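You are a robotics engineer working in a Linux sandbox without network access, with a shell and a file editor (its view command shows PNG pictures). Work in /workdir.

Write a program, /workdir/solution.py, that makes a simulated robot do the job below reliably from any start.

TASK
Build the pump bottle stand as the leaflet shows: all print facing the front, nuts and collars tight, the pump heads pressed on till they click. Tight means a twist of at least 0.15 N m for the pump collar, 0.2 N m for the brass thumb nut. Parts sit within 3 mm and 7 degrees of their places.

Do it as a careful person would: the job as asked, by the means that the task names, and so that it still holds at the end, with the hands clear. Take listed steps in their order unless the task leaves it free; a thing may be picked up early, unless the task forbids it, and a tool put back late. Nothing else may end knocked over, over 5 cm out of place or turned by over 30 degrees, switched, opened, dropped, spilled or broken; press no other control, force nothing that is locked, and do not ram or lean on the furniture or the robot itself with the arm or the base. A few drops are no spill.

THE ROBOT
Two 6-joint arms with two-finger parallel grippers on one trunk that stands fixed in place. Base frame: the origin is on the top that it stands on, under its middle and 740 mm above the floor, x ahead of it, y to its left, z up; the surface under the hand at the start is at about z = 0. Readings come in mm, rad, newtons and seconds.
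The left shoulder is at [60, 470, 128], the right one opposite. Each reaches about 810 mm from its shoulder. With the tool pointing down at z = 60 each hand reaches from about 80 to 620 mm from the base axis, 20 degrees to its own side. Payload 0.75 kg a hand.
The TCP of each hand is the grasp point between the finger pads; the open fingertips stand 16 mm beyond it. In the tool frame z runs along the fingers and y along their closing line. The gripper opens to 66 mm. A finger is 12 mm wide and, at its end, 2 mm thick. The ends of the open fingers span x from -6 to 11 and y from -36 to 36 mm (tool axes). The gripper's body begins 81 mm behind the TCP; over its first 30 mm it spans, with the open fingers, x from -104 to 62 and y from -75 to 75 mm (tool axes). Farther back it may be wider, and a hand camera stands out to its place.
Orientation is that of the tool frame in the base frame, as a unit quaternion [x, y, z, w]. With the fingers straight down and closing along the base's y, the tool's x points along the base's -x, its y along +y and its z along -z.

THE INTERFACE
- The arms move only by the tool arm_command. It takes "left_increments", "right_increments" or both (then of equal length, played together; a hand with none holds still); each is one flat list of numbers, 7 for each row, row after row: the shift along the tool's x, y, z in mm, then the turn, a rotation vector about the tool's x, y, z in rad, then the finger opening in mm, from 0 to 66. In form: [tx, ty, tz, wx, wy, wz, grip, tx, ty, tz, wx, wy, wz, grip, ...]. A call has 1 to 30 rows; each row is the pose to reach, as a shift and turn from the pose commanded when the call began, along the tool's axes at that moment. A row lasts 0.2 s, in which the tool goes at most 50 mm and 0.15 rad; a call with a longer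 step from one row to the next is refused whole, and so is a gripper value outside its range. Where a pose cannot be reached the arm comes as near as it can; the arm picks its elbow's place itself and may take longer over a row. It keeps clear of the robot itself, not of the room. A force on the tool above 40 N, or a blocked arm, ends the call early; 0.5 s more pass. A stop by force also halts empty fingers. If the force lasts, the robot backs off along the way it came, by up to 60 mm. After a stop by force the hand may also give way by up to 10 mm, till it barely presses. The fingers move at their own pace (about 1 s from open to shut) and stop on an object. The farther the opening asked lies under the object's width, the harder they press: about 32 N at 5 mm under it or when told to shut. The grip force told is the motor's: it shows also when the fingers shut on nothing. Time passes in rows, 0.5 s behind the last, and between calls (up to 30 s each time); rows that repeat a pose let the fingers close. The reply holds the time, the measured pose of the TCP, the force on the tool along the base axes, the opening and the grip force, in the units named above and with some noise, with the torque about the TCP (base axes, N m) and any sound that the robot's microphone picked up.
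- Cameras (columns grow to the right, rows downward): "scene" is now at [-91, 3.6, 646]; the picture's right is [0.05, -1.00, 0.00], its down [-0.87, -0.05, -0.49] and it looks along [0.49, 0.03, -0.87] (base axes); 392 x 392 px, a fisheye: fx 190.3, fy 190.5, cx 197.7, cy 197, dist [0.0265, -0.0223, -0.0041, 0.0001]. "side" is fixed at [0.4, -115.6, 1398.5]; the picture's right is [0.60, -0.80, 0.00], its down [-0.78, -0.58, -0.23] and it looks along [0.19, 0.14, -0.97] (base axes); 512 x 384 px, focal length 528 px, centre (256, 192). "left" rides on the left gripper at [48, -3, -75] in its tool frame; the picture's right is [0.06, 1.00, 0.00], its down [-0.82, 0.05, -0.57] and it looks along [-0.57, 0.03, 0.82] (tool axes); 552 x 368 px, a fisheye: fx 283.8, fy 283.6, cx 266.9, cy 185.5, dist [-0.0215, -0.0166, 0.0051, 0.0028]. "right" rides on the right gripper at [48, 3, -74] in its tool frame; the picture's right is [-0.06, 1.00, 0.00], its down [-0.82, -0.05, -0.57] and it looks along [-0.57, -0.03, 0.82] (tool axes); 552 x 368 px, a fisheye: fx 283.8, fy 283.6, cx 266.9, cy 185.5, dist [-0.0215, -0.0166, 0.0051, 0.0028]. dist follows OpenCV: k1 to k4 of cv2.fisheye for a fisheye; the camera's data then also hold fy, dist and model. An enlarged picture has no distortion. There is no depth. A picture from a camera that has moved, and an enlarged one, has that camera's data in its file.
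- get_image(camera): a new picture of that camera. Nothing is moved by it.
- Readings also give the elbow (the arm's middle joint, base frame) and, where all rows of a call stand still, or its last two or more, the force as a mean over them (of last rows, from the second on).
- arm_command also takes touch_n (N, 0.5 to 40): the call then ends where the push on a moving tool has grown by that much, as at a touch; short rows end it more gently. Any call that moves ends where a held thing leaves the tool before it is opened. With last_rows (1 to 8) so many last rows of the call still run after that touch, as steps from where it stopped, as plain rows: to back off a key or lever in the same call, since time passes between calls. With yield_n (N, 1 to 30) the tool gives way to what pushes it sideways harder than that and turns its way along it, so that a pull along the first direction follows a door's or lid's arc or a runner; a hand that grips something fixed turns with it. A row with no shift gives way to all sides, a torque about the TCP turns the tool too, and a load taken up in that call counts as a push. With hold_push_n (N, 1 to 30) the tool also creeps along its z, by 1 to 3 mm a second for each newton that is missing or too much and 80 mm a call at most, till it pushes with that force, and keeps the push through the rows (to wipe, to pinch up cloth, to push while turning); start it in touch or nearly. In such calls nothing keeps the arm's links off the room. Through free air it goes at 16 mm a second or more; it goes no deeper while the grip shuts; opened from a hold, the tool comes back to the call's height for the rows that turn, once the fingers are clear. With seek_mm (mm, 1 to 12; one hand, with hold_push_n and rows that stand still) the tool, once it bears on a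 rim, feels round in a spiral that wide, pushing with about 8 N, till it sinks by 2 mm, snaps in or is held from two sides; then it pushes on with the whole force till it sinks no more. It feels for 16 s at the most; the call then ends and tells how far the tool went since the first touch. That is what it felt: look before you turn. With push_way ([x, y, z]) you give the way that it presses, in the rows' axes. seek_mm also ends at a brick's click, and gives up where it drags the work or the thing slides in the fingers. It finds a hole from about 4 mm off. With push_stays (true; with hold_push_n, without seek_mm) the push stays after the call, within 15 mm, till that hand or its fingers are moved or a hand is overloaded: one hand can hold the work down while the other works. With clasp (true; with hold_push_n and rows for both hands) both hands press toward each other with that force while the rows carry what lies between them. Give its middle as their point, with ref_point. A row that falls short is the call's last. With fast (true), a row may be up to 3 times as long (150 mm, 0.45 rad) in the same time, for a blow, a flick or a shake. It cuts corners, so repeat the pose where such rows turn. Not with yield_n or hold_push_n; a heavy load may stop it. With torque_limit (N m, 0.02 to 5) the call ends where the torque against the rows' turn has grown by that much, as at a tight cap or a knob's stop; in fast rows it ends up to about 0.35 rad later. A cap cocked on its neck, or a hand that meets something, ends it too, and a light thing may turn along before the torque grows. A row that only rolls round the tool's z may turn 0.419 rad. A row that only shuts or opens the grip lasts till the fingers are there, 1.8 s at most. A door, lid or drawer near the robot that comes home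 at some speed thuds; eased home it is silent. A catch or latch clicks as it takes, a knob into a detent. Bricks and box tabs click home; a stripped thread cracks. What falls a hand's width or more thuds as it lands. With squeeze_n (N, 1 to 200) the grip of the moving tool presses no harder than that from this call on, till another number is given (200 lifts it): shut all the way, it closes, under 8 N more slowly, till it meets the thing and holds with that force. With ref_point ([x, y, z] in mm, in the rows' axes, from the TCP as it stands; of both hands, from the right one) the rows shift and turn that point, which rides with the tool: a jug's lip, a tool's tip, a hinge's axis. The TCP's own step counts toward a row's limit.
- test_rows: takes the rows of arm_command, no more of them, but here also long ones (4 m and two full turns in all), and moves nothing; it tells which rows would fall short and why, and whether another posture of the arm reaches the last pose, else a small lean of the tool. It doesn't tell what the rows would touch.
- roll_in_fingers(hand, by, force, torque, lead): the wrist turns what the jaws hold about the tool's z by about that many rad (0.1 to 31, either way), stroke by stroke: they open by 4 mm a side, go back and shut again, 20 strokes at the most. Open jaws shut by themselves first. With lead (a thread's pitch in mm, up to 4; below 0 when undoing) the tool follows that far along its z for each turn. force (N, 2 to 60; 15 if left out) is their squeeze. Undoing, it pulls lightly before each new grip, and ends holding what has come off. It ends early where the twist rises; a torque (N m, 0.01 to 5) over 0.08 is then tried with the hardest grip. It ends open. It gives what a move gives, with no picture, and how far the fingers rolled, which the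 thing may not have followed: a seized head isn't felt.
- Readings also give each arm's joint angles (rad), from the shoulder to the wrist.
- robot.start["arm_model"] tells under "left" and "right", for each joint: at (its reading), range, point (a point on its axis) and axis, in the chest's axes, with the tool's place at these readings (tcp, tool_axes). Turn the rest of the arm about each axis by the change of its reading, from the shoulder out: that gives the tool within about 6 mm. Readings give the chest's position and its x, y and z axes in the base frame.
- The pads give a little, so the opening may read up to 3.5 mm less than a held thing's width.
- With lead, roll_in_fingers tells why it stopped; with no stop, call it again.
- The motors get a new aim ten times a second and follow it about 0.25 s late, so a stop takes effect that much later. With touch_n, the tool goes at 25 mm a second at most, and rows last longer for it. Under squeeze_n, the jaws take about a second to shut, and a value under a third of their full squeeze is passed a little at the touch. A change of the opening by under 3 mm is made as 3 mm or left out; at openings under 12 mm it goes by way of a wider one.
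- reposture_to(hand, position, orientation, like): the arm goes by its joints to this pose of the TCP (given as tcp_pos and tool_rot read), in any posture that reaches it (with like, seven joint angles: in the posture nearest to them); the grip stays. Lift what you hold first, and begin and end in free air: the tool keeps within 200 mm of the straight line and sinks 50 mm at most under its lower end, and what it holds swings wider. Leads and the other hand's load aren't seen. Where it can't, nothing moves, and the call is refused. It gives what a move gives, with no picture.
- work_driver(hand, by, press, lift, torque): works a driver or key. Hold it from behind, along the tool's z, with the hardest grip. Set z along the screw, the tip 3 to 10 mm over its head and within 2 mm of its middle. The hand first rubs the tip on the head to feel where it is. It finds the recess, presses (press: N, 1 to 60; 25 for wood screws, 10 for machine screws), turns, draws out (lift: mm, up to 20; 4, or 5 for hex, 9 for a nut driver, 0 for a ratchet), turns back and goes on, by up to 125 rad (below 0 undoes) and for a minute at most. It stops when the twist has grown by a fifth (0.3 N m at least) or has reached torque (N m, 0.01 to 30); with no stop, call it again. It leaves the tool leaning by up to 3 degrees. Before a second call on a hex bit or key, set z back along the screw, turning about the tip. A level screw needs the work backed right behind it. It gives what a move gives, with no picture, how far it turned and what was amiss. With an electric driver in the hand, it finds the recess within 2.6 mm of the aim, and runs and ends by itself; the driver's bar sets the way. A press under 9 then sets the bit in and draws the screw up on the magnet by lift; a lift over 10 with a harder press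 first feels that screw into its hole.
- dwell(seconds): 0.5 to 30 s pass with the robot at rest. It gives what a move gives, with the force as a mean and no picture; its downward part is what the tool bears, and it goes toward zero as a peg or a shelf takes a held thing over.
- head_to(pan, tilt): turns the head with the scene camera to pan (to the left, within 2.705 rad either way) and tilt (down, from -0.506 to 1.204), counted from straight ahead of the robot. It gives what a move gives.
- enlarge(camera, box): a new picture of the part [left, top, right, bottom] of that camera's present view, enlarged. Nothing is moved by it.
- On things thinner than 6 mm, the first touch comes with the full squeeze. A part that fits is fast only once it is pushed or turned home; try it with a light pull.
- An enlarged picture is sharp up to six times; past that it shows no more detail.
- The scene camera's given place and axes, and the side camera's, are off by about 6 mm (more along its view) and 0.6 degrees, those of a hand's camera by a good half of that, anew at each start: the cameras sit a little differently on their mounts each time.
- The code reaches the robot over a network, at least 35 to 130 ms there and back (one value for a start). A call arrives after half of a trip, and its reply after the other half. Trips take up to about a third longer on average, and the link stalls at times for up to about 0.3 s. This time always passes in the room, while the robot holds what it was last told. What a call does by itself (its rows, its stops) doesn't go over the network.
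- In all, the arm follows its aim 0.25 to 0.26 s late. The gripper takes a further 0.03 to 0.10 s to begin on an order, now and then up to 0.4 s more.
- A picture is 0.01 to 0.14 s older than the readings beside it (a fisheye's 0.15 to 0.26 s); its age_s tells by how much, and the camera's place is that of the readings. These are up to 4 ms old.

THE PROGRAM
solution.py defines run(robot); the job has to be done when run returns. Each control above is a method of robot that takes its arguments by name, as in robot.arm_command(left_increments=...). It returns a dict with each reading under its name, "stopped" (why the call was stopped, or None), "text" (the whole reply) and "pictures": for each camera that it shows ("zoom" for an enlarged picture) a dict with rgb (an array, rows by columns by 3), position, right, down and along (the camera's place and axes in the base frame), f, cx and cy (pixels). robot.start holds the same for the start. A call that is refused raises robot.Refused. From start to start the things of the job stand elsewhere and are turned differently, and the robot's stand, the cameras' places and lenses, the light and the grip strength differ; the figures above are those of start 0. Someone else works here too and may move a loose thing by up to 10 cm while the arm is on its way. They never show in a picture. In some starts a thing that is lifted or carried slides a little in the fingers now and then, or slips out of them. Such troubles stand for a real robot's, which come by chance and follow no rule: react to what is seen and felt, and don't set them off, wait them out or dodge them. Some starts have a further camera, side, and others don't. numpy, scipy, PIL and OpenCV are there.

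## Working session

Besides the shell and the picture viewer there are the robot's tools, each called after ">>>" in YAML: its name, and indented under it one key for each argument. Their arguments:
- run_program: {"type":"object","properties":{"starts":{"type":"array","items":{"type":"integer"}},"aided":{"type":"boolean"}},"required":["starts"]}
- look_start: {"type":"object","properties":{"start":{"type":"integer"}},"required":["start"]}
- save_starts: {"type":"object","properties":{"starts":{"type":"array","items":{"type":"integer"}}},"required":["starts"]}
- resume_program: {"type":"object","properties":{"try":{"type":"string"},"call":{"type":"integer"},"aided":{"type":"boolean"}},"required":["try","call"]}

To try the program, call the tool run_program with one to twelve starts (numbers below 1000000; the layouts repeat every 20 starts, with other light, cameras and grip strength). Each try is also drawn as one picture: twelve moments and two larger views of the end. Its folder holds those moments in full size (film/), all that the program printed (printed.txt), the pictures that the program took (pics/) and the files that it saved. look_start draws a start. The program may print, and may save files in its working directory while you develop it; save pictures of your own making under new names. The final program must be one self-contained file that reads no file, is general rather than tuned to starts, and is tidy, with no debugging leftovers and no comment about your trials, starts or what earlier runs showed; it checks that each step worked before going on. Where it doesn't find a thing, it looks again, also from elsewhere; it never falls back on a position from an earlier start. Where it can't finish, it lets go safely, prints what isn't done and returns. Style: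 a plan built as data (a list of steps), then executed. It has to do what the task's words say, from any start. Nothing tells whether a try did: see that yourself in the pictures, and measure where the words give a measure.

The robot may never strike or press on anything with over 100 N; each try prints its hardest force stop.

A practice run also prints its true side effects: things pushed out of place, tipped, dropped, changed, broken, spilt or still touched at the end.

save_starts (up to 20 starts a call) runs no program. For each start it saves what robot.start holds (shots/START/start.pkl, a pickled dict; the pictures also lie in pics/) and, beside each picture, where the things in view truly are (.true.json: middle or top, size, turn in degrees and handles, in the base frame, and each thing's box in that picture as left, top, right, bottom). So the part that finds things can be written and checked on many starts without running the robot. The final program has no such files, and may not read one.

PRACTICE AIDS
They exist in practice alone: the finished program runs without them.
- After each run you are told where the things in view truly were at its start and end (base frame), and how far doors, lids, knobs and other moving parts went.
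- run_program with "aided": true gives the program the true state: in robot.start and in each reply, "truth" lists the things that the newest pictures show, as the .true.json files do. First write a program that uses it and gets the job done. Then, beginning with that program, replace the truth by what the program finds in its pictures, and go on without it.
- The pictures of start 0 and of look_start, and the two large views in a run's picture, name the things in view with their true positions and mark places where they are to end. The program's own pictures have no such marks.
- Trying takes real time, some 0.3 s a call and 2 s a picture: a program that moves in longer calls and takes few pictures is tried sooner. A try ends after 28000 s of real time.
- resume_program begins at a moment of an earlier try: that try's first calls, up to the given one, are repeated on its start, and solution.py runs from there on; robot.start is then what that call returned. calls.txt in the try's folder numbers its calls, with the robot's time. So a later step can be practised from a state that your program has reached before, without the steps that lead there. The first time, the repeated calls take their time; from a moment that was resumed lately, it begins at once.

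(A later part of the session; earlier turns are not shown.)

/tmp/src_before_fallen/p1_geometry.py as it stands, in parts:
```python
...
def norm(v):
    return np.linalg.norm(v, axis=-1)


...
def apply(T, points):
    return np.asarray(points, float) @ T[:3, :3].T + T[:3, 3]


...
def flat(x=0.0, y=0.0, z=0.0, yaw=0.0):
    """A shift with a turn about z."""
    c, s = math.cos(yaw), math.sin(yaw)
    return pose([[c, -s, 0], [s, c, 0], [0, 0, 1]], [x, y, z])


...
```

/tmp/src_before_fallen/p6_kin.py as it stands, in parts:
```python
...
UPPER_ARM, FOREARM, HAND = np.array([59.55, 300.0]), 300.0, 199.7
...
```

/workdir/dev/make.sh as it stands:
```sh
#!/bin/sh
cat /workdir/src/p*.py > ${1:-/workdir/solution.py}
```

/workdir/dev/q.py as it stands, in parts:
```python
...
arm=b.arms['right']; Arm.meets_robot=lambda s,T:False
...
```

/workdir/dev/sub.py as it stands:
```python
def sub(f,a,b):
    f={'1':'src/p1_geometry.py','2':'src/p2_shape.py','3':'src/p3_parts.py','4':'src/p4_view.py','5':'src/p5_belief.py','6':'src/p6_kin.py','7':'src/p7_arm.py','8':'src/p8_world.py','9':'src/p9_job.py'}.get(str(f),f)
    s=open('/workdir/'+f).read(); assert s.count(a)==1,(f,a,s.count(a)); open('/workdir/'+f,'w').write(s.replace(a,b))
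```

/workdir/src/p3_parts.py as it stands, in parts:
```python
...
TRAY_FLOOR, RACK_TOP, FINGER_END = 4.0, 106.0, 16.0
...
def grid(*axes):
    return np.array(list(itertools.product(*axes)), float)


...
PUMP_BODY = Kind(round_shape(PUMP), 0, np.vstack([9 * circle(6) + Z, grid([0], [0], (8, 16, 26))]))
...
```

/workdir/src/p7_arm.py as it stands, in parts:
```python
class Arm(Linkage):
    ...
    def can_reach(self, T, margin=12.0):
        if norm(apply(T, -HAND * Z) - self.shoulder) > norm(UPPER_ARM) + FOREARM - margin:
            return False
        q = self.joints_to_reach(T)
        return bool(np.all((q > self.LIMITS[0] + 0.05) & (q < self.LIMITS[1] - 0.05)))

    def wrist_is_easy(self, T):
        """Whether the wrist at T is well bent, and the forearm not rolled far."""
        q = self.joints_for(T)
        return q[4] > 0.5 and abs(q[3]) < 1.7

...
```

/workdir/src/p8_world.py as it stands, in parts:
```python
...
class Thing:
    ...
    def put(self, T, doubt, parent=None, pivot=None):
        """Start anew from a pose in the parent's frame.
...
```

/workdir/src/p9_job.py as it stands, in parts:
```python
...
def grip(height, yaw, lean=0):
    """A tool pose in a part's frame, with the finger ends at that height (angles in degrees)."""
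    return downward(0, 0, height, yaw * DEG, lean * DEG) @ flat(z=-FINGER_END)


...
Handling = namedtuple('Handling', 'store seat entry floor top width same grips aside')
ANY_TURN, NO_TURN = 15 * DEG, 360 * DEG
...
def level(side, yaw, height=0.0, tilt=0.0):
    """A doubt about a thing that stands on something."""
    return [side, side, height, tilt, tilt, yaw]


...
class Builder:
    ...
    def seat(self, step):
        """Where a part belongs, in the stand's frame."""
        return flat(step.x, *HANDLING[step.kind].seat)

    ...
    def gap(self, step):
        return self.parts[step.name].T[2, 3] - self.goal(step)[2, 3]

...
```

```bash
cd /workdir; sed -n 400,760p src/p9*; cat dev/drive.py
```

```text
        if part.parent is not self.stand:
            part.home = part.T @ spin
        local = inv(arm.tool) @ part.T @ spin
        part.put(flat(y=-apply(local, apply(hold, FINGER_END * Z))[1]) @ local, JUST_GRIPPED, arm,
                 flat(z=10))
        arm.held = part
        arm.travel(arm.within_reach(flat(z=how.entry + 12) @ arm.tool), pace=8, rest=2)
        self.check_held(arm)

    def check_held(self, arm):
        """Measure how the part sits in the fingers."""
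        part = arm.held
        if (arm.opening < HANDLING[part.kind].width - 6
                or not self.eyes.look(arm, part, *SLIDES, margin=10)):
            raise Trouble(f'the {part.name} is not seen in the fingers')

    # ------------------------------------------------------------ parts that have fallen over

    def set_upright(self, arm, part):
        """Look closely at a loose part, and stand it up on the table if it has fallen over."""
        for _ in range(4):
            middle = apply(part.T, part.kind.middle)
            heading = math.atan2(*(middle - arm.shoulder)[1::-1])
            T = downward(*middle[:2], part.points[:, 2].max() + 60, heading) @ flat(30)
            self.cruise(arm, arm.within_reach(T), grip=66, rest=2)
            size = norm(part.points - middle).max()
            if not self.eyes.identify(self.eyes.shoot(arm, [middle], size + 22), part):
                raise Trouble(f'the {part.name} is not where it was seen')
            if tilt_of(part.T) < 0.3:
                part.astray = False
                return
            self.turn_up(arm, part)
        raise Trouble(f'the {part.name} does not stand')

    def turn_up(self, arm, part):
        """Grip a part with the tool leaning one way, and set it down leaning the other way."""
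        hold, lean = self.choose_slant(arm, part)
        self.park(arm)
        place = self.choose_place(arm, part, hold, lean)
        way = -(part.T @ hold)[:3, 2]
        self.swing_to(arm, flat(*45 * way) @ part.T @ hold, grip=HANDLING[part.kind].width + 20)
        if not self.eyes.look(arm, part, level(1, 2), SHOVED, margin=15):
            raise Trouble(f'the {part.name} is not where it was seen')
        self.grasp(arm, part, flat(), hold, 26, way)
        T = place @ flat(*-apply(part.local, WAIST[part.kind] * Z))
        T[2, 3] -= part.kind.shape.lowest(T @ part.local)
        self.swing_to(arm, flat(z=25) @ T)
        self.check_held(arm)
        self.set_down(arm, T, 26)
        arm.travel(arm.tool @ flat(z=-40), pace=8)
        self.swing_to(arm, flat(z=70) @ self.straight(arm.tool))

    @staticmethod
    def straight(T):
        """The pose T without its lean."""
        return downward(*T[:3, 3], math.atan2(-T[0, 1], T[1, 1]))

    def swing_to(self, arm, T, **options):
        """Go to a pose with another lean, changing that high over everything."""
        height = self.ceiling() + 35
        arm.travel(arm.raised(arm.tool, height), pace=15)
        arm.travel(arm.raised(T, height), **options)
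        arm.travel(T, pace=12, rest=2)

    def slant_fits(self, arm, T, part):
        """Whether the arm gets down to a slanted pose with ease, and its hand has room there."""
        poses = [T, T @ flat(z=-45), flat(z=170) @ T]
        if not (all(map(arm.can_reach, poses)) and arm.wrist_is_easy(T)):
            return False
        body = GRIPPER_FACE, GRIPPER_SIDES
        return min(self.clearance(P, body, part) for P in poses) > 18 and not arm.meets_robot(T)

    def choose_slant(self, arm, part):
        """The grip with which a part gets most nearly upright, and the lean to set it down with."""
        choices, floor = [], part.kind.shape.lowest(part.T)
        spins = [side + angle for side in (90, -90) for angle in range(-45, 46, 15)]
        for spin, slant, depth in grid(spins, range(-180, 180, 5), (6, 4, 2)):
            hold = downward(0, 0, WAIST[part.kind], spin * DEG, slant * DEG)
            hold = hold @ flat(-3.4, 0, depth - FINGER_END)
            T, lean = part.T @ hold, np.clip(slant, -32, 54)
            if T[2, 2] < -0.55:
                cost = max(0, abs(slant - lean) - 5) + 8 * (1 + T[2, 2] + abs(T[2, 1])) - 4 * depth
                choices.append((cost + 0.01 * abs(lean), hold, lean * DEG))
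        fingers = [finger_points(HANDLING[part.kind].width + 12)]
        for _, hold, lean in sorted(choices, key=lambda choice: choice[0]):
            T = part.T @ hold
            if (self.clearance(T, fingers, part, floor) > 1.5 and self.slant_fits(arm, T, part)):
                return hold, lean
        raise Trouble(f'the fallen {part.name} is out of reach')

    def choose_place(self, arm, part, hold, lean):
        """A pose with that lean over a bare spot of the table, at the height of the part's waist."""
        view = self.eyes.overview((330, 480 * arm.side, 0), 180)
        spots = grid(range(240, 440, 30), arm.side * np.arange(390, 620, 30), [0])
        around = spots[:, None] + np.vstack([r * circle(12) for r in (15, 30, 45)])
        bare = view.shows('table', apply(inv(self.eyes.camera(view)), around)).mean(1) > 0.95
        for spot in sorted(spots[bare], key=lambda spot: abs(norm(spot - arm.shoulder) - 340)):
            heading = math.atan2(*(spot - arm.shoulder)[1::-1]) + (lean < 0) * math.pi
            for swing in (70, -70, 90, -90, 50, -50):
                T = downward(*spot[:2], WAIST[part.kind], heading + swing * DEG, lean)
                if self.slant_fits(arm, T @ flat(-3.4, 0, -10), part):
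                    return T
        raise Trouble(f'there is no room to stand the {part.name} up')

    # ------------------------------------------------------------ putting in

    def guides(self, step):
        """The things on the stand that the part goes onto."""
        below = {PUMP_BODY: BOTTLE, PUMP_COLLAR: PUMP_BODY, PUMP_HEAD: PUMP_BODY}.get(step.kind)
        return [self.parts[other.name] for other in self.plan
                if other.kind is below and other.x == step.x]

    def goal(self, step):
        """Where the part's seat is in the room, centred on the thing under it."""
        T = self.stand.T @ self.seat(step)
        for guide in self.guides(step):
            T[:2, 3] = apply(guide.T, [0, 0, HANDLING[guide.kind].top])[:2]
        return T

    def see_seat(self, arm, step, more=(), doubts=(SHOVED,)):
        """Measure the stand and what the step's part has to fit; gives the view if it matched."""
        seat = self.stand.T @ self.seat(step)
        reach = [130, 45, 0] if step.kind is BAR else 45
        view = self.eyes.shoot(arm, [*apply(seat, reach * circle(8)), *more])
        if not self.eyes.measure(view, self.stand, level(0.5, 0.2), *doubts):
            return None
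        for part in self.guides(step):
            self.eyes.measure(view, part, level(0.3, 0.3, 0.1, 0.2))
        return view

    def over_seat(self, step, height):
        """The tool's pose with the held part that high over its seat."""
        return flat(z=height) @ self.goal(step) @ inv(self.parts[step.name].local)

    def gap(self, step):
        return self.parts[step.name].T[2, 3] - self.goal(step)[2, 3]

    def line_up(self, arm, step):
        """Bring the held part just over the mouth of its seat."""
        how = HANDLING[step.kind]
        if step.kind is BAR:
            self.stand.loosen(level(0, 0.8))
        for x, y, rise in OTHER_VIEWS:
            above = self.over_seat(step, how.entry + 20 + rise)
            aside = arm.within_reach(above @ flat(*how.aside) @ flat(x, y))
            if norm((above - arm.tool)[:2, 3]) > 90:
                self.cruise(arm, aside, rest=2)
            else:
                arm.travel(arm.raised(arm.tool, arm.lowest(above)[2]), aside, pace=8, rest=2)
            self.check_held(arm)
            if self.see_seat(arm, step):
                break
        else:
            raise Trouble('the stand is not where it was seen')
        arm.travel(arm.within_reach(self.over_seat(step, how.entry + 12)),
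                   arm.within_reach(self.over_seat(step, how.entry + 6)), pace=8, rest=2)
        self.check_held(arm)
        self.see_seat(arm, step, doubts=())
        arm.settle(self.over_seat(step, how.entry + 4), arm.held.local[:3, 3], 0.8, 2)

    def sink(self, arm, step):
        """Lower the held part in short stages, wriggling at the mouth and wherever it catches."""
        lip, floor = HANDLING[step.kind].entry, HANDLING[step.kind].floor
        swing = 3 * DEG if step.kind is BAR else 0.0
        while True:
            aim = max(lip - 7, floor - 3)
            if not arm.wriggle(self.over_seat(step, aim), arm.held.local[:3, 3], 4.5, swing):
                raise Trouble(f'the {arm.name} arm was stopped on its way down')
            if self.gap(step) > max(lip - 3.5, floor + 2):
                return False
            while floor + 2 < self.gap(step) < aim + 3.5:
                aim = max(self.gap(step) - 8, floor - 2)
                arm.lower(self.over_seat(step, aim))
            lip = self.gap(step)
            if lip <= floor + 2:
                return True
            arm.travel(self.over_seat(step, lip + 3), pace=4, free=False)
            lip += 1

    def bring(self, step):
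        """Fetch a part and put it in as far as it goes by itself."""
        part = self.parts[step.name]
        self.locate(part)
        arm = self.take(step.hand)
        if arm.held is None:
            if part.kind.falls and (part.astray or tilt_of(part.T) > 0.3):
                self.set_upright(arm, part)
            self.pick(arm, part, step)
        arm.heard_click = False
        for _ in range(4):
            self.line_up(arm, step)
            if self.sink(arm, step):
                return
        raise Trouble(f'the {part.name} does not go in')

    def let_go(self, arm, step):
        """Open the fingers; the part now counts as on the stand, though not yet as seated."""
        part, gap = arm.held, self.gap(step)
        arm.relax()
        arm.set_grip(arm.opening + 12)
        arm.held = None
        part.put(flat(z=max(gap, 0)) @ self.seat(step), level(0.7, 2, 2, 1.5), self.stand)

    def see_on_stand(self, arm, step):
        """Measure how a part lies against its seat; tells whether it was seen."""
        part = self.parts[step.name]
        view = self.see_seat(arm, step, part.points)
        return view and self.eyes.measure(view, part, level(0.3, 1, 1, 0.5), level(2, 6, 5, 4))

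    def sits(self, step, gap):
        """Whether the part, as last seen, is square on its seat and at most that far over it."""
        part = self.parts[step.name]
        if part.parent is not self.stand:
            return False
        off = inv(self.goal(step)) @ part.T
        return (norm(off[:2, 3]) < 3 and off[2, 3] < gap and tilt_of(off) < 6.5 * DEG
                and abs(yaw_of(off)) < 6 * DEG)

    def back_off(self, arm, step):
        """Lift the open fingers off a part on the stand and look at it."""
        part = self.parts[step.name]
        arm.travel(arm.raised(arm.tool, part.points[:, 2].max() + 8), pace=8, rest=2)
        if not self.see_on_stand(arm, step):
            raise Trouble(f'the {part.name} is not seen on the stand')

    def confirm(self, step, gap=2.8):
        part = self.parts[step.name]
        if not self.sits(step, gap):
            raise Trouble(f'the {step.name} does not sit right')
        if part.kind in (BOTTLE, BAR):
            part.put(self.seat(step), level(0.5, 0.5), self.stand)
        part.seated = True

    def place(self, step):
        """Set a part into its seat; once it is that far in, it goes the rest of the way by itself."""
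        arm, gap = self.arms[step.hand], HANDLING[step.kind].floor + 2.3
        if not self.sits(step, gap):
            self.bring(step)
            self.let_go(arm, step)
            self.back_off(arm, step)
        self.confirm(step, gap)

    def press_on(self, step):
        """Set a head on its stem and push till it clicks: in the grip, else with the finger ends."""
        arm = self.arms[step.hand]
        if not self.sits(step, HANDLING[step.kind].floor + 1):
            self.bring(step)
            arm.press()
            self.let_go(arm, step)
            self.back_off(arm, step)
        if not arm.heard_click and self.sits(step, HANDLING[step.kind].floor + 1):
            top = apply(self.parts[step.name].T, HANDLING[step.kind].top * Z)
            T = flat(*top, yaw_of(self.stand.T)) @ grip(0, -90) @ flat(-3.4)
            arm.travel(arm.within_reach(flat(z=8) @ T), pace=8, rest=2, grip=0)
            arm.settle(flat(z=6) @ T, FINGER_END * Z, side=1, height=2, angle=1.5 * DEG)
            arm.lower(flat(z=-1) @ T)
            arm.press()
            arm.travel(arm.within_reach(flat(z=10) @ T), pace=8, grip=40)
            self.back_off(arm, step)
        self.confirm(step)

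    # ------------------------------------------------------------ threads

    def screw_on(self, step):
        """Start the thread under a light push, run the part down in strokes and tighten it."""
        arm = self.arms[step.hand]
        if not self.sits(step, HANDLING[step.kind].floor + 2):
            self.bring(step)
            arm.roll_to(arm.ROLL, 0.2, push=2, torque_limit=0.15)
            self.let_go(arm, step)
        for _ in range(12):
            self.regrip(arm, step, -arm.ROLL, LIGHT_GRIP)
            if not arm.roll_to(arm.ROLL, 0.2, push=2, torque_limit=0.1) and self.tighten(arm, step):
                break
        else:
            raise Trouble(f'the {step.name} does not get tight')
        self.loosen_grip(arm, step)
        self.back_off(arm, step)
        self.confirm(step)

    def loosen_grip(self, arm, step):
        arm.relax()
        arm.set_grip(HANDLING[step.kind].width + 12, squeeze_n=FULL_GRIP)

    def regrip(self, arm, step, angle, squeeze, inset=0.0):
        """Take hold of a part on its thread anew, with the wrist at that angle.

        The inset puts the part nearer to the middle of the pads, which lies off the wrist's axis.
        """
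        part, how = self.parts[step.name], HANDLING[step.kind]
        self.loosen_grip(arm, step)
        if not arm.aim_known:
            arm.travel(arm.raised(arm.tool, part.points[:, 2].max() + 12), pace=10)
            arm.restore_aim(arm.q - arm.lag(arm.q))
        arm.roll_to(angle, rest=3)
        view = self.eyes.shoot(arm, part.points, 25)
        self.eyes.measure(view, self.stand, level(0.7, 0.3), level(4, 2))
        if not self.eyes.measure(view, part, level(0.2, 0, 1.5, 0.3), level(1, 0, 4, 3)):
            raise Trouble(f'the {part.name} is not seen on its thread')
        height = self.goal(step)[2, 3] + np.clip(self.gap(step), 0, how.floor) + how.grips[0][2, 3]
        T = downward(*part.T[:2, 3], height, yaw_of(arm.tool) + math.pi) @ flat(-inset)
        if arm.tool[2, 3] > height + 12:
            arm.travel(arm.raised(T, part.points[:, 2].max() + 5), T, pace=8)
        arm.settle(T, 8 * Z, side=0.9, height=2, angle=1.2 * DEG)
        arm.set_grip(0, squeeze_n=squeeze)
        if not -4.5 < arm.opening - how.width < 2:
            raise Trouble(f'the grip on the {part.name} failed')

    def tighten(self, arm, step):
        """Turn on in small steps with the full grip; tells whether the twist got high enough."""
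        self.regrip(arm, step, -0.8, FULL_GRIP, inset=3)
        twists = []
        while len(twists) < 18 and max(twists, default=0) < TWIST:
            arm.play([arm.aim + 0.04 * np.eye(6)[5]] * 2)
            twists.append(arm.twist)
            if len(twists) == 9 and max(twists) < 0.4 * TWIST:
                break
        return max(twists) > 0.9 * TWIST


# ---------------------------------------------------------------- the plan

Step = namedtuple('Step', 'action name kind colour hand x')
PRODUCTS = [('shampoo', 'green', -PITCH), ('conditioner', 'purple', 0.0),
            ('body wash', 'orange', PITCH)]

PLAN = [
    Step(Builder.set_up, 'stand', STAND, 'black', None, 0.0),
    *[Step(Builder.place, f'{name} sign', SIGN, colour, 'left', x) for name, colour, x in PRODUCTS],
    *[Step(Builder.place, f'{name} bottle', BOTTLE, colour, 'left', x)
      for name, colour, x in PRODUCTS],
    Step(Builder.place, 'locking bar', BAR, 'black', 'left', 0.0),
    *[Step(Builder.screw_on, f'{name} thumb nut', THUMB_NUT, 'brass', 'right', x)
      for name, x in (('left', -POST_X), ('right', POST_X))],
    *[Step(Builder.place, f'{name} pump body', PUMP_BODY, 'white', 'right', x)
      for name, _, x in PRODUCTS],
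    *[Step(Builder.screw_on, f'{name} pump collar', PUMP_COLLAR, 'steel', 'right', x)
      for name, _, x in PRODUCTS],
    *[Step(Builder.press_on, f'{name} pump head', PUMP_HEAD, 'black', 'right', x)
      for name, _, x in PRODUCTS]]


def run(robot):
    builder, left_over = Builder(robot, PLAN), list(PLAN)
    while left_over and builder.carry_out(left_over[0]):
        left_over.pop(0)
    builder.finish()
    print('Not done: ' + ', '.join(step.name for step in left_over) if left_over else 'Done.')
"""dev driver: runs the plan with logging, overlays and checkpoints"""
import sys; sys.path.insert(0,'/workdir/dev')
import lib,io,traceback,json
from lib import *
class Robo:
    def __init__(s,robot,n=0): s._r=robot; s.start=robot.start; s.Refused=robot.Refused; s.n=n; s.t=0; s.truth=[]
    def __getattr__(s,name):
        def f(**k):
            r=getattr(s._r,name)(**k); s.n+=1; s.t=r.get('time_s',s.t)
            if r.get('truth'): s.truth=r['truth']
            txt=r['text']
            if r.get('stopped') or name in('roll_in_fingers',) or 'click' in txt.lower() or 'thud' in txt.lower() or 'out of reach' in txt or 'sound' in txt.lower() or 'hear' in txt.lower():
                keep=[l for l in txt.split('\n') if not l.startswith(('left_','right_','chest','head ','time_s'))]
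                print(f'   [{s.n}] !',' | '.join(l for l in keep if 'joints allow' not in l)[:300])
            return r
        return f
T0=time.time()
STATE=dict(robot=None,fits=[],k=0)
_match=Eyes.match; _measure=Eyes.measure; _settle=Arm.settle; _grip=Arm.set_grip
def match(self,view,shape,nominal,keys,screens,*a):
    before=nominal(); fit=_match(self,view,shape,nominal,keys,screens,*a); STATE['fits'].append((view,shape,screens,fit,before)); return fit
def measure(self,view,thing,*doubts):
    STATE['fits']=[]; ok=_measure(self,view,thing,*doubts); F=[f for f in STATE['fits'] if f[3]]; n=STATE['robot'].n
    if not F: return ok
    view,shape,screens,fit,before=([f for f in F if f[3].mean is self.belief.mean] or [max(F,key=lambda f:f[3].share)])[0]
    d=inv(before)@fit.seen
    if view.arm or not ok or STATE.get('all'):
        print(f'   [{n}] see {thing.name}{" (held)" if isinstance(thing.parent,Arm) else ""}: {"ok" if ok else "FAIL"} {"/".join("%.2f"%f[3].share for f in F)} s{fit.surprise:.1f} d={d[:3,3].round(1)} {(untwist(d)[3:]/DEG).round(1)}')
        os.makedirs('ov',exist_ok=True); STATE['k']+=1
        cv2.imwrite(f'ov/{n:04d}_{STATE["k"]:03d}.jpg',draw(view,shape,fit.seen,screens),[cv2.IMWRITE_JPEG_QUALITY,90])
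    return ok
def settle(self,T,point=(0,0,0),*a,**k):
    n=STATE['robot'].n; m0=apply(T,point)-apply(self.tool,point); r=_settle(self,T,point,*a,**k); m=apply(T,point)-apply(self.tool,point)
    print(f'   [{n}] settle {r} {STATE["robot"].n-n} calls miss {m0.round(1)} -> {m.round(1)} {norm(untwist(inv(T)@self.tool)[3:])/DEG:.1f}deg strain {self.strain():.1f}'); return r
def set_grip(self,o,**k):
    r=_grip(self,o,**k); print(f'   [{STATE["robot"].n}] grip {o:.0f} -> {self.opening:.1f} force {self.reply[self.name+"_grip_force"]}'); return r
Eyes.match=match; Eyes.measure=measure; Arm.settle=settle; Arm.set_grip=set_grip
def named():
    d={k:v for k,v in vars(lib).items() if isinstance(v,Kind)}; d['PLAN']=PLAN; return d
class P(pickle.Pickler):
    def persistent_id(s,o):
        if isinstance(o,Robo): return 'robot'
        if isinstance(o,Kind) or o is PLAN: return [k for k,v in named().items() if v is o][0]
class U(pickle.Unpickler):
    def persistent_load(s,i): return STATE['robot'] if i=='robot' else named()[i]
def checkpoint(b,i):
    os.makedirs('ck',exist_ok=True)
    for v in b.eyes.lenses.values(): v._maps={}
    with open(f'ck/{i}.pkl','wb') as f: P(f).dump((b,b.robot.n))

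def hook(cls,name):
    def deco(f):
        old=getattr(cls,name); setattr(cls,name,lambda self,*a,**k:f(old,self,*a,**k))
    return deco
def N(): return STATE['robot'].n
def truth(word='',near=None,r=40):
    return '; '.join(f"{t['name']} {t['centre']} y{t.get('yaw')} t{t.get('tilt')}" for t in STATE['robot'].truth if word in t['name'] and (near is None or norm(np.array(t['centre'][:2])-near[:2])<r))
def word(step): return {PUMP_BODY:'pump body',PUMP_COLLAR:'collar',PUMP_HEAD:'head'}.get(step.kind,step.name)
@hook(Builder,'carry_out')
def _(old,b,s):
    i=PLAN.index(s); checkpoint(b,i); print(f'== {i} {s.name} call {N()} t={b.robot.t:.0f} real {time.time()-T0:.0f} cpu {time.process_time():.0f}')
    if i>=STATE.get('stop',99): return False
    return old(b,s)
@hook(Builder,'recover')
def _(old,b,s):
    print(f'!! recover [{N()}]',[(a.name,a.opening,a.held and a.held.name) for a in b.arms.values()],truth(word(s))); old(b,s)
    p=b.parts[s.name]; print(f'   [{N()}] recovered', p.known and p.T[:3,3], getattr(p.parent,'name',None),'|',truth(word(s)),'|',truth('stand'))
@hook(Builder,'spot')
def _(old,b,views,part,*a):
    r=old(b,views,part,*a)
    if not r or N()>12 and part.kind is not STAND and STATE.get('was',{}).get(part.name) is None: print(f'   [{N()}] spot',part.name,r and (part.T[:3,3],round(yaw_of(part.T)/DEG),round(tilt_of(part.T)/DEG)))
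    return r
@hook(Builder,'drag_post')
def _(old,b,post,place):
    print(f'   [{N()}] drag',b.stand.T[:2,3],round(yaw_of(b.stand.T)/DEG),post[0],place[:2]); old(b,post,place)
@hook(Builder,'sink')
def _(old,b,arm,s):
    r=old(b,arm,s); print(f'   [{N()}] sink',r,(inv(b.goal(s))@arm.held.T)[:3,3],arm.force); return r
@hook(Builder,'confirm')
def _(old,b,s,gap=2.8):
    p=b.parts[s.name]; off=inv(b.goal(s))@p.T
    print(f'   [{N()}] CONFIRM {s.name}',b.sits(s,gap),off[:3,3].round(1),f'tilt {tilt_of(off)/DEG:.1f} yaw {yaw_of(off)/DEG:.1f} |',truth(word(s),p.T[:3,3]),'|',truth('stand')); old(b,s,gap)
@hook(Builder,'regrip')
def _(old,b,arm,s,*a,**k):
    old(b,arm,s,*a,**k); print(f'   [{N()}] regrip gap',b.gap(s).round(1),apply(inv(arm.tool),b.parts[s.name].T[:3,3]),'stand',b.stand.T[:2,3].round(),round(yaw_of(b.stand.T)/DEG,1))
_twist=Arm.twist.fget; TW=[]
def twist_(a): v=_twist(a); TW.append((v,a.aim[5]-a.q[5],a.opening,*a.force)); return v
Arm.twist=property(twist_)
@hook(Builder,'tighten')
def _(old,b,arm,s):
    TW.clear(); r=old(b,arm,s); W=np.array(TW); print(f'   [{N()}] TWISTS {s.name}',r,W[:,0]); print('      lag',(W[:,1]*100).round(1),'open',W[:,2].round(1),'force',W[0,3:],W[-1,3:]); return r
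@hook(Arm,'press')
def _(old,a):
    n=N(); r=old(a); print(f'   [{N()}] PRESS',r,N()-n-1,'steps'); return r
@hook(Eyes,'identify')
def _(old,e,view,thing):
    STATE['fits']=[]; t=time.process_time(); r=old(e,view,thing); F=[f for f in STATE['fits'] if f[3]]
    print(f'   [{N()}] identify',thing.name,r,f'{time.process_time()-t:.0f}s',' '.join(f'{tilt_of(e.camera(view)@f[3].seen)/DEG:.0f}:{f[3].share:.2f}' for f in sorted(F,key=lambda f:-f[3].share)[:8]),'->',thing.T[:3,3],f'tilt {tilt_of(thing.T)/DEG:.0f} axis',thing.T[:3,2])
    os.makedirs('ov',exist_ok=True); STATE['k']+=1
    if F: cv2.imwrite(f'ov/{N():04d}_{STATE["k"]:03d}.jpg',draw(view,F[-1][1],F[-1][3].seen,F[-1][2]))
    return r
@hook(Builder,'choose_slant')
def _(old,b,arm,part):
    hold,lean=old(b,arm,part); T=part.T@hold; print(f'   [{N()}] slant in part {180-tilt_of(hold)/DEG:.0f} world {180-tilt_of(T)/DEG:.0f} y {T[2,1]:.2f} place {lean/DEG:.0f} q',arm.joints_for(T)); return hold,lean
@hook(Builder,'set_down')
def _(old,b,arm,T,w):
    p=arm.held; print(f'   [{N()}] set_down',T[:3,3],arm.joints_for(T),f'tilt {tilt_of(T@p.local)/DEG:.0f}'); old(b,arm,T,w); print('      ->',arm.tool[:3,3],arm.force)
def quiet():
    f=open('log.txt','w',buffering=1); sys.stdout=f
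def resume(robot,run,i):
    quiet(); run=os.path.basename(glob.glob(f'/workdir/runs/{run}*')[0])
    R=STATE['robot']=Robo(robot); b,R.n=U(open(f'/workdir/runs/{run}/ck/{i}.pkl','rb')).load()
    for t in b.things: t.astray=getattr(t,'astray',False)
    return b
def steps(b,first,last=19):
    for s in PLAN[first:last]:
        if not b.carry_out(s): return False
    checkpoint(b,last); print(f'== end call {N()} t={b.robot.t:.0f} real {time.time()-T0:.0f}'); return True
def full(robot):
    quiet(); R=STATE['robot']=Robo(robot)
    try: lib.run(R)
    except Exception: traceback.print_exc(file=sys.stdout)
    print(f'== end call {N()} t={R.t:.0f} real {time.time()-T0:.0f} cpu {time.process_time():.0f}')
```

```bash
cd /workdir; cat dev/sub.py; cat dev/q.py; cat dev/lib.py | head -40
```

```text
def sub(f,a,b):
    f={'1':'src/p1_geometry.py','2':'src/p2_shape.py','3':'src/p3_parts.py','4':'src/p4_view.py','5':'src/p5_belief.py','6':'src/p6_kin.py','7':'src/p7_arm.py','8':'src/p8_world.py','9':'src/p9_job.py'}.get(str(f),f)
    s=open('/workdir/'+f).read(); assert s.count(a)==1,(f,a,s.count(a)); open('/workdir/'+f,'w').write(s.replace(a,b))
import sys; sys.path.insert(0,'/workdir/dev')
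from drive import *
class Refused(Exception): pass
b,n=U(open('runs/050_start216/ck/9.pkl','rb')).load()
class R: n=0
STATE['robot']=R
arm=b.arms['right']; Arm.meets_robot=lambda s,T:False
for kind,name in((THUMB_NUT,'right thumb nut'),(PUMP_HEAD,'shampoo pump head'),(PUMP_COLLAR,'shampoo pump collar')):
  p=b.parts[name]; T0=p.T.copy()
  for xy in ((242,-335),(250,-190)) if kind is THUMB_NUT else [(250,-250)]:
   for rest in kind.falls:
    out=[]
    for yaw in range(0,360,45):
        p.put(flat(*xy,2,yaw*DEG)@rest,FOUND); t=time.time()
        try:
            hold,lean=Builder.choose_slant.__closure__[1].cell_contents(b,arm,p) if 0 else lib.Builder.choose_slant.__wrapped__(b,arm,p) if 0 else (None,None)
            import io,contextlib
            with contextlib.redirect_stdout(io.StringIO()): hold,lean=b.choose_slant(arm,p)
            out.append(f'{180-tilt_of(p.T@hold)/DEG:.0f}/{lean/DEG:.0f}/r{180-tilt_of(hold)/DEG-abs(lean)/DEG:.0f}({time.time()-t:.0f}s)')
        except Trouble as e: out.append(f'-({time.time()-t:.0f}s)')
    print(name,xy,round(tilt_of(rest)/DEG),*out)
  p.put(T0,FOUND)
p=b.parts['right thumb nut']; p.put(flat(242,-335,2,315*DEG)@p.kind.falls[1],FOUND)
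for spin,slant in grid((90,-90),(-120,-90,-60,60,90,120)):
    T=p.T@downward(0,0,15,spin*DEG,slant*DEG)@flat(-3.4,0,-10)
    if T[2,2]<-.5: print(spin,slant,arm.joints_for(T),[(arm.can_reach(P),round(b.clearance(P,(GRIPPER_FACE,GRIPPER_SIDES),p))) for P in(T,T@flat(z=-45),flat(z=170)@T)],b.clearance(T,[finger_points(37)],p,4))
"""dev: load the source sections into one namespace"""
import glob,os,pickle,sys,time
for _f in sorted(glob.glob('/workdir/src/p*.py')):
    exec(compile(open(_f).read(),_f,'exec'),globals())
np.set_printoptions(precision=2,suppress=True,linewidth=200)
def load(run):
    L=pickle.load(open(f'/workdir/runs/{run}/log.pkl','rb')); out=[]; last=None; tr={}
    for idx,(n,k,r) in enumerate(L):
        if 'left_tcp_pos' in r: last=r
        for t in r.get('truth',[]): tr=dict(tr,**{t['name']:t})
        if n in('get_image','enlarge') and r.get('pictures'): out.append(dict(idx=idx,hand=k['camera'],tag=k.get('tag'),pic=list(r['pictures'].values())[0],r=last,truth=tr,zoom=n=='enlarge'))
    return out
def draw(view,shape,seen,screens=(),sc=1,im=None,gam=.75,col=None):
    if im is None: im=cv2.resize((255*(view.rgb[:,:,::-1]/255.)**gam).astype(np.uint8),None,fx=sc,fy=sc,interpolation=cv2.INTER_CUBIC)
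    pts,uv,m,tone=view.samples(shape,seen,screens)
    if not len(uv): return im
    off,st=view.crossings(uv,m,3,tone); w=(st*np.exp(-.5*(off/.8)**2)).sum(1)
    for p,k in zip(uv,w): cv2.circle(im,tuple(np.round(((p+.5)*sc-.5)*16).astype(int)),16,col or((0,255,0) if k>.2 else (0,0,255)),-1,cv2.LINE_AA,4)
    return im
def tile(ims,cols,w,out='/workdir/pics/t.png'):
    ims=[cv2.resize(i,(w,round(w*i.shape[0]/i.shape[1])),interpolation=cv2.INTER_AREA) for i in ims]; h=max(i.shape[0] for i in ims)
    ims=[np.pad(i,((0,h-i.shape[0]),(0,0),(0,0))) for i in ims]; ims+=[0*ims[0]]*(-len(ims)%cols)
    cv2.imwrite(out,np.vstack([np.hstack(ims[i:i+cols]) for i in range(0,len(ims),cols)]))
def readT(r,h): return pose(Rotation.from_quat(r[h+'_tool_rot']).as_matrix(),r[h+'_tcp_pos'])
def bundle(make,d,free,items,blurs=(3,2,1.2,.8),verbose=True,sig=3.):
    """items: dicts with view, seen, prior(6 sd, object frame), arg, screens; fits the dims in free"""
    d=dict(d); d0=dict(d)
    for it in items: it.setdefault('seen0',it['seen'])
    for b in blurs:
      for rep in range(2):
        k=len(free); H=np.diag([(sig if abs(d0[n])>1 else .3)**-2 for n in free]+[0.]*6*len(items)); g=np.zeros(len(H)); g[:k]=-np.diag(H)[:k]*[d[n]-d0[n] for n in free]; sh=[]
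        for i,it in enumerate(items):
            v,T=it['view'],it['seen']; S=make(d,it.get('arg')); pts,uv,m,tone=v.samples(S,T,it.get('screens',()))
            sl=slice(k+6*i,k+6*i+6); L=np.diag(np.array(it['prior'],float)**-2); H[sl,sl]+=L; g[sl]-=L@untwist(inv(it['seen0'])@T)
            if len(uv)<8: sh.append(0); continue
            bb=b*it.get('scale',1); off,st=v.crossings(uv,m,round(2+1.6*bb),tone); vote=st*np.exp(-.5*(off/bb)**2); tot=vote.sum(1)+1e-9; w=tot/(tot+.25); sh.append((w>.45).mean()); gap=(vote*off).sum(1)/tot; w=w/bb**2
            J=np.zeros((len(uv),len(H)))
            for j in range(6): J[:,k+6*i+j]=((v.project(apply(T@twist(np.eye(6)[j]*1e-4),pts))-uv)*m).sum(1)/1e-4
            eye=inv(T)[:3,3]
            for j,n in enumerate(free):
```

```bash
cd /workdir; PYTHONPATH=dev python - <<'E'
from sub import sub
sub(3,"(15.9, 16.35, 'c|'), (15.9, 0, 'o'), (0, 0, '')]","(15.9, 16.35, 'c|'), (15.9, 0, 'c'), (12.6, 0, 'c'), (0, 0, '')]")
sub(9,"""        poses = [T, T @ flat(z=-45), flat(z=170) @ T]
        if not (all(map(arm.can_reach, poses)) and arm.wrist_is_easy(T)):
            return False
""","""        poses = [T, T @ flat(z=-45), flat(z=80) @ T]
        if not (all(map(arm.can_reach, poses)) and arm.wrist_is_easy(T)):
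            return False
""")
E
timeout 500 python dev/q.py
```

```text
right thumb nut (242, -335) 55 5/50/r0(0s) 5/50/r0(0s) 5/50/r0(0s) 5/50/r0(0s) 5/50/r0(0s) 5/50/r0(0s) 5/50/r0(0s) 5/50/r0(0s)
right thumb nut (242, -335) 90 35/54/r1(0s) 30/54/r6(0s) 20/54/r16(1s) 20/54/r16(1s) 30/54/r6(0s) 35/54/r1(0s) 35/54/r1(0s) -(0s)
right thumb nut (242, -335) 180 -(1s) 35/54/r91(2s) -(0s) -(0s) -(0s) 35/54/r91(2s) -(0s) -(1s)
right thumb nut (250, -190) 55 5/50/r0(0s) 5/50/r0(0s) 5/50/r0(0s) 0/54/r1(0s) 0/54/r1(0s) 5/50/r0(0s) 5/50/r0(0s) 10/45/r0(0s)
right thumb nut (250, -190) 90 25/54/r11(0s) 20/54/r16(1s) 5/54/r31(2s) 0/54/r36(2s) 0/54/r36(2s) 25/54/r11(0s) 35/54/r1(0s) 33/54/r6(0s)
right thumb nut (250, -190) 180 30/54/r96(3s) 35/54/r91(2s) 35/54/r91(2s) 35/54/r91(2s) 30/54/r96(2s) 35/54/r91(2s) 35/54/r91(2s) 35/54/r91(2s)
shampoo pump head (250, -250) 34 4/-30/r-0(0s) 4/-30/r-0(0s) 4/-30/r-0(0s) 4/30/r0(0s) 4/-30/r-0(0s) 4/-30/r-0(0s) 4/-30/r-0(0s) 4/-30/r-0(0s)
shampoo pump head (250, -250) 73 26/-32/r38(1s) 30/54/r1(0s) 28/54/r6(0s) 29/54/r31(1s) 26/54/r16(1s) 30/54/r1(0s) 30/54/r1(0s) 30/54/r1(0s)
shampoo pump head (250, -250) 73 30/54/r1(0s) 27/54/r26(1s) 28/54/r6(0s) 26/54/r11(1s) 30/54/r1(0s) 30/54/r1(0s) 26/-32/r38(1s) 30/54/r1(0s)
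shampoo pump head (250, -250) 90 -(1s) -(1s) -(1s) -(1s) -(1s) -(1s) -(1s) -(1s)
shampoo pump head (250, -250) 90 -(1s) -(1s) -(1s) -(1s) -(1s) -(1s) -(1s) -(1s)
shampoo pump head (250, -250) 180 25/54/r101(2s) 25/54/r101(1s) 25/54/r101(2s) 25/54/r101(2s) 25/54/r101(2s) 25/54/r101(2s) 25/54/r101(2s) 25/54/r101(2s)
shampoo pump collar (250, -250) 90 35/54/r1(0s) 29/54/r11(1s) 20/54/r16(1s) 15/54/r21(1s) 33/54/r6(0s) 35/54/r1(0s) 35/54/r1(0s) 25/54/r16(0s)
shampoo pump collar (250, -250) 180 35/54/r91(2s) 35/54/r91(2s) 35/54/r91(2s) 35/54/r91(2s) 35/54/r91(2s) 35/54/r91(2s) 35/54/r91(2s) 35/54/r91(2s)
90.0 -120.0 [ 0.69  0.22  2.13 -0.05  1.31 -0.07] [(True, 5), (True, 5), (True, 74)] 5.0038475772933655
90.0 -90.0 [ 0.64 -0.14  2.47  0.    0.81 -0.14] [(True, 30), (True, 53), (True, 140)] 6.699999999999996
90.0 -60.0 [ 0.53 -0.41  2.84  0.56  0.24 -0.77] [(True, 60), (True, 91), (True, 150)] 4.9538475772933666
-90.0 60.0 [ 0.52 -0.42  2.86  0.61  0.23  2.31] [(True, 36), (True, 75), (True, 151)] 5.003847577293364
-90.0 90.0 [ 0.64 -0.16  2.5  -0.    0.81  2.99] [(False, 51), (False, 72), (False, 140)] 6.699999999999996
-90.0 120.0 [ 0.69  0.2   2.15 -0.05  1.32  3.07] [(False, 29), (False, 29), (False, 98)] 4.9538475772933666
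```

```bash
cd /workdir; PYTHONPATH=dev python - <<'E'
from sub import sub
sub(7,"""        if norm(apply(T, -HAND * Z) - self.shoulder) > norm(UPPER_ARM) + FOREARM - margin:
            return False""","""        span = norm(apply(T, -HAND * Z) - self.shoulder)
        if not 110 < span < norm(UPPER_ARM) + FOREARM - margin:
            return False""")
E
timeout 500 python dev/q.py | head -12
```

```text
right thumb nut (242, -335) 55 5/50/r0(0s) 5/50/r0(0s) 5/50/r0(0s) 5/50/r0(0s) 5/50/r0(0s) 5/50/r0(0s) 5/50/r0(0s) 5/50/r0(0s)
right thumb nut (242, -335) 90 35/54/r1(0s) 30/54/r6(0s) 20/54/r16(1s) 20/54/r16(1s) 30/54/r6(0s) 35/54/r1(0s) 35/54/r1(0s) 33/54/r6(0s)
right thumb nut (242, -335) 180 35/54/r91(2s) 35/54/r91(2s) 35/54/r91(2s) 35/54/r91(2s) 35/54/r91(2s) 35/54/r91(2s) 35/54/r91(2s) 35/54/r91(2s)
right thumb nut (250, -190) 55 5/50/r0(0s) 5/50/r0(0s) 5/50/r0(0s) 0/54/r1(0s) 0/54/r1(0s) 5/50/r0(0s) 5/50/r0(0s) 10/45/r0(0s)
right thumb nut (250, -190) 90 25/54/r11(0s) 20/54/r16(1s) 5/54/r31(2s) 0/54/r36(2s) 0/54/r36(2s) 25/54/r11(0s) 35/54/r1(0s) 33/54/r6(0s)
right thumb nut (250, -190) 180 30/54/r96(3s) 35/54/r91(2s) 35/54/r91(2s) 35/54/r91(2s) 30/54/r96(3s) 35/54/r91(2s) 35/54/r91(2s) 35/54/r91(2s)
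shampoo pump head (250, -250) 34 4/-30/r-0(0s) 4/-30/r-0(0s) 4/-30/r-0(0s) 4/30/r0(0s) 4/-30/r-0(0s) 4/-30/r-0(0s) 4/-30/r-0(0s) 4/-30/r-0(0s)
shampoo pump head (250, -250) 73 26/-32/r38(1s) 30/54/r1(0s) 28/54/r6(0s) 29/54/r31(1s) 26/54/r16(1s) 30/54/r1(0s) 30/54/r1(0s) 30/54/r1(0s)
shampoo pump head (250, -250) 73 30/54/r1(0s) 27/54/r26(1s) 28/54/r6(0s) 26/54/r11(1s) 30/54/r1(0s) 30/54/r1(0s) 26/-32/r38(1s) 30/54/r1(0s)
shampoo pump head (250, -250) 90 -(1s) -(1s) -(1s) -(1s) -(1s) -(1s) -(1s) -(1s)
shampoo pump head (250, -250) 90 -(1s) -(1s) -(1s) -(1s) -(1s) -(1s) -(1s) -(1s)
shampoo pump head (250, -250) 180 25/54/r101(2s) 25/54/r101(2s) 25/54/r101(2s) 25/54/r101(2s) 25/54/r101(2s) 25/54/r101(2s) 25/54/r101(2s) 25/54/r101(2s)
```

```bash
cd /workdir; PYTHONPATH=dev python - <<'E'
from sub import sub
sub(9,"PUMP_COLLAR: 10,","PUMP_COLLAR: 12,")
sub(9,"for P in poses) > 18 and","for P in poses) > 16 and")
E
dev/make.sh; awk 'length>100{print FILENAME": "FNR": "length}' solution.py; python -c "import solution; print(len(solution.PLAN))"; cp solution.py /tmp/sol_v1.py
```

```text
solution.py: 319: 101
solution.py: 350: 101
solution.py: 449: 101
solution.py: 1137: 108
solution.py: 1285: 102
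solution.py: 1517: 105
solution.py: 1750: 101
solution.py: 1893: 102
solution.py: 1902: 101
19
```

```bash
cd /workdir; awk 'length>100{print FILENAME": "FNR": "$0}' src/p*
```

```text
src/p3_parts.py: 112:     wedge = np.vstack([grid((-1.6, 8.5), (0, 1.7), [FINGER_END]), grid((-22, 19), (5.5, 28), [-40])])
src/p3_parts.py: 143:         """The pose in which it lies in the tray or on the table, with its middle over the origin."""
src/p4_view.py: 68:         return along[3:-3] + 0.5 * np.clip(shift, -1, 1), real * np.clip(contrast / 0.25 - 0.2, 0, 1)
src/p8_world.py: 196:         """The best pose on a grid over the uncertain shifts and the least known turn, and its step (px)."""
src/p9_job.py: 26:     PUMP_BODY: Handling(RACK_TOP, (0, 130.5), 100, 1.5, 32, 13, ANY_TURN, [grip(6, -90, 10)], (0, 0)),
src/p9_job.py: 258:         part.put(flat(z=max(self.gap(step), 0) / 2) @ self.seat(step), level(0.7, 2, 3, 1.5), self.stand)
src/p9_job.py: 491:         """A pose with that lean over a bare spot of the table, at the height of the part's waist."""
src/p9_job.py: 634:         """Set a part into its seat; once it is that far in, it goes the rest of the way by itself."""
src/p9_job.py: 643:         """Set a head on its stem and push till it clicks: in the grip, else with the finger ends."""
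```

```bash
cd /workdir; PYTHONPATH=dev python - <<'E'
from sub import sub
sub(3,"""    wedge = np.vstack([grid((-1.6, 8.5), (0, 1.7), [FINGER_END]), grid((-22, 19), (5.5, 28), [-40])])
""","""    wedge = np.vstack([grid((-1.6, 8.5), (0, 1.7), [FINGER_END]),
                       grid((-22, 19), (5.5, 28), [-40])])
""")
sub(3,"The pose in which it lies in the tray or on the table, with its middle over the origin.","The pose in which it lies in the tray or on the table, its middle over the origin.")
sub(4,"""        return along[3:-3] + 0.5 * np.clip(shift, -1, 1), real * np.clip(contrast / 0.25 - 0.2, 0, 1)
""","""        strength = real * np.clip(contrast / 0.25 - 0.2, 0, 1)
        return along[3:-3] + 0.5 * np.clip(shift, -1, 1), strength
""")
sub(8,"The best pose on a grid over the uncertain shifts and the least known turn, and its step (px).","The best pose on a grid over the uncertain shifts and turn, and the grid's step (px).")
sub(9,"""    PUMP_BODY: Handling(RACK_TOP, (0, 130.5), 100, 1.5, 32, 13, ANY_TURN, [grip(6, -90, 10)], (0, 0)),
""","""    PUMP_BODY: Handling(RACK_TOP, (0, 130.5), 100, 1.5, 32, 13, ANY_TURN,
                        [grip(6, -90, 10)], (0, 0)),
""")
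sub(9,"""        part.put(flat(z=max(self.gap(step), 0) / 2) @ self.seat(step), level(0.7, 2, 3, 1.5), self.stand)
""","""        guess = flat(z=max(self.gap(step), 0) / 2) @ self.seat(step)
        part.put(guess, level(0.7, 2, 3, 1.5), self.stand)
""")
sub(9,"A pose with that lean over a bare spot of the table, at the height of the part's waist.","A pose with that lean over a bare spot of the table, as high as the part's waist.")
sub(9,"Set a part into its seat; once it is that far in, it goes the rest of the way by itself.","Set a part into its seat; it drops the last bit by itself.")
sub(9,"Set a head on its stem and push till it clicks: in the grip, else with the finger ends.","Set a head on its stem and push till it clicks: in the grip, else from above.")
E
dev/make.sh; awk 'length>100{print FILENAME": "FNR": "length}' solution.py; python -c "import solution; print(len(solution.PLAN))"; cp solution.py /tmp/sol_v1.py
```

```text
19
```

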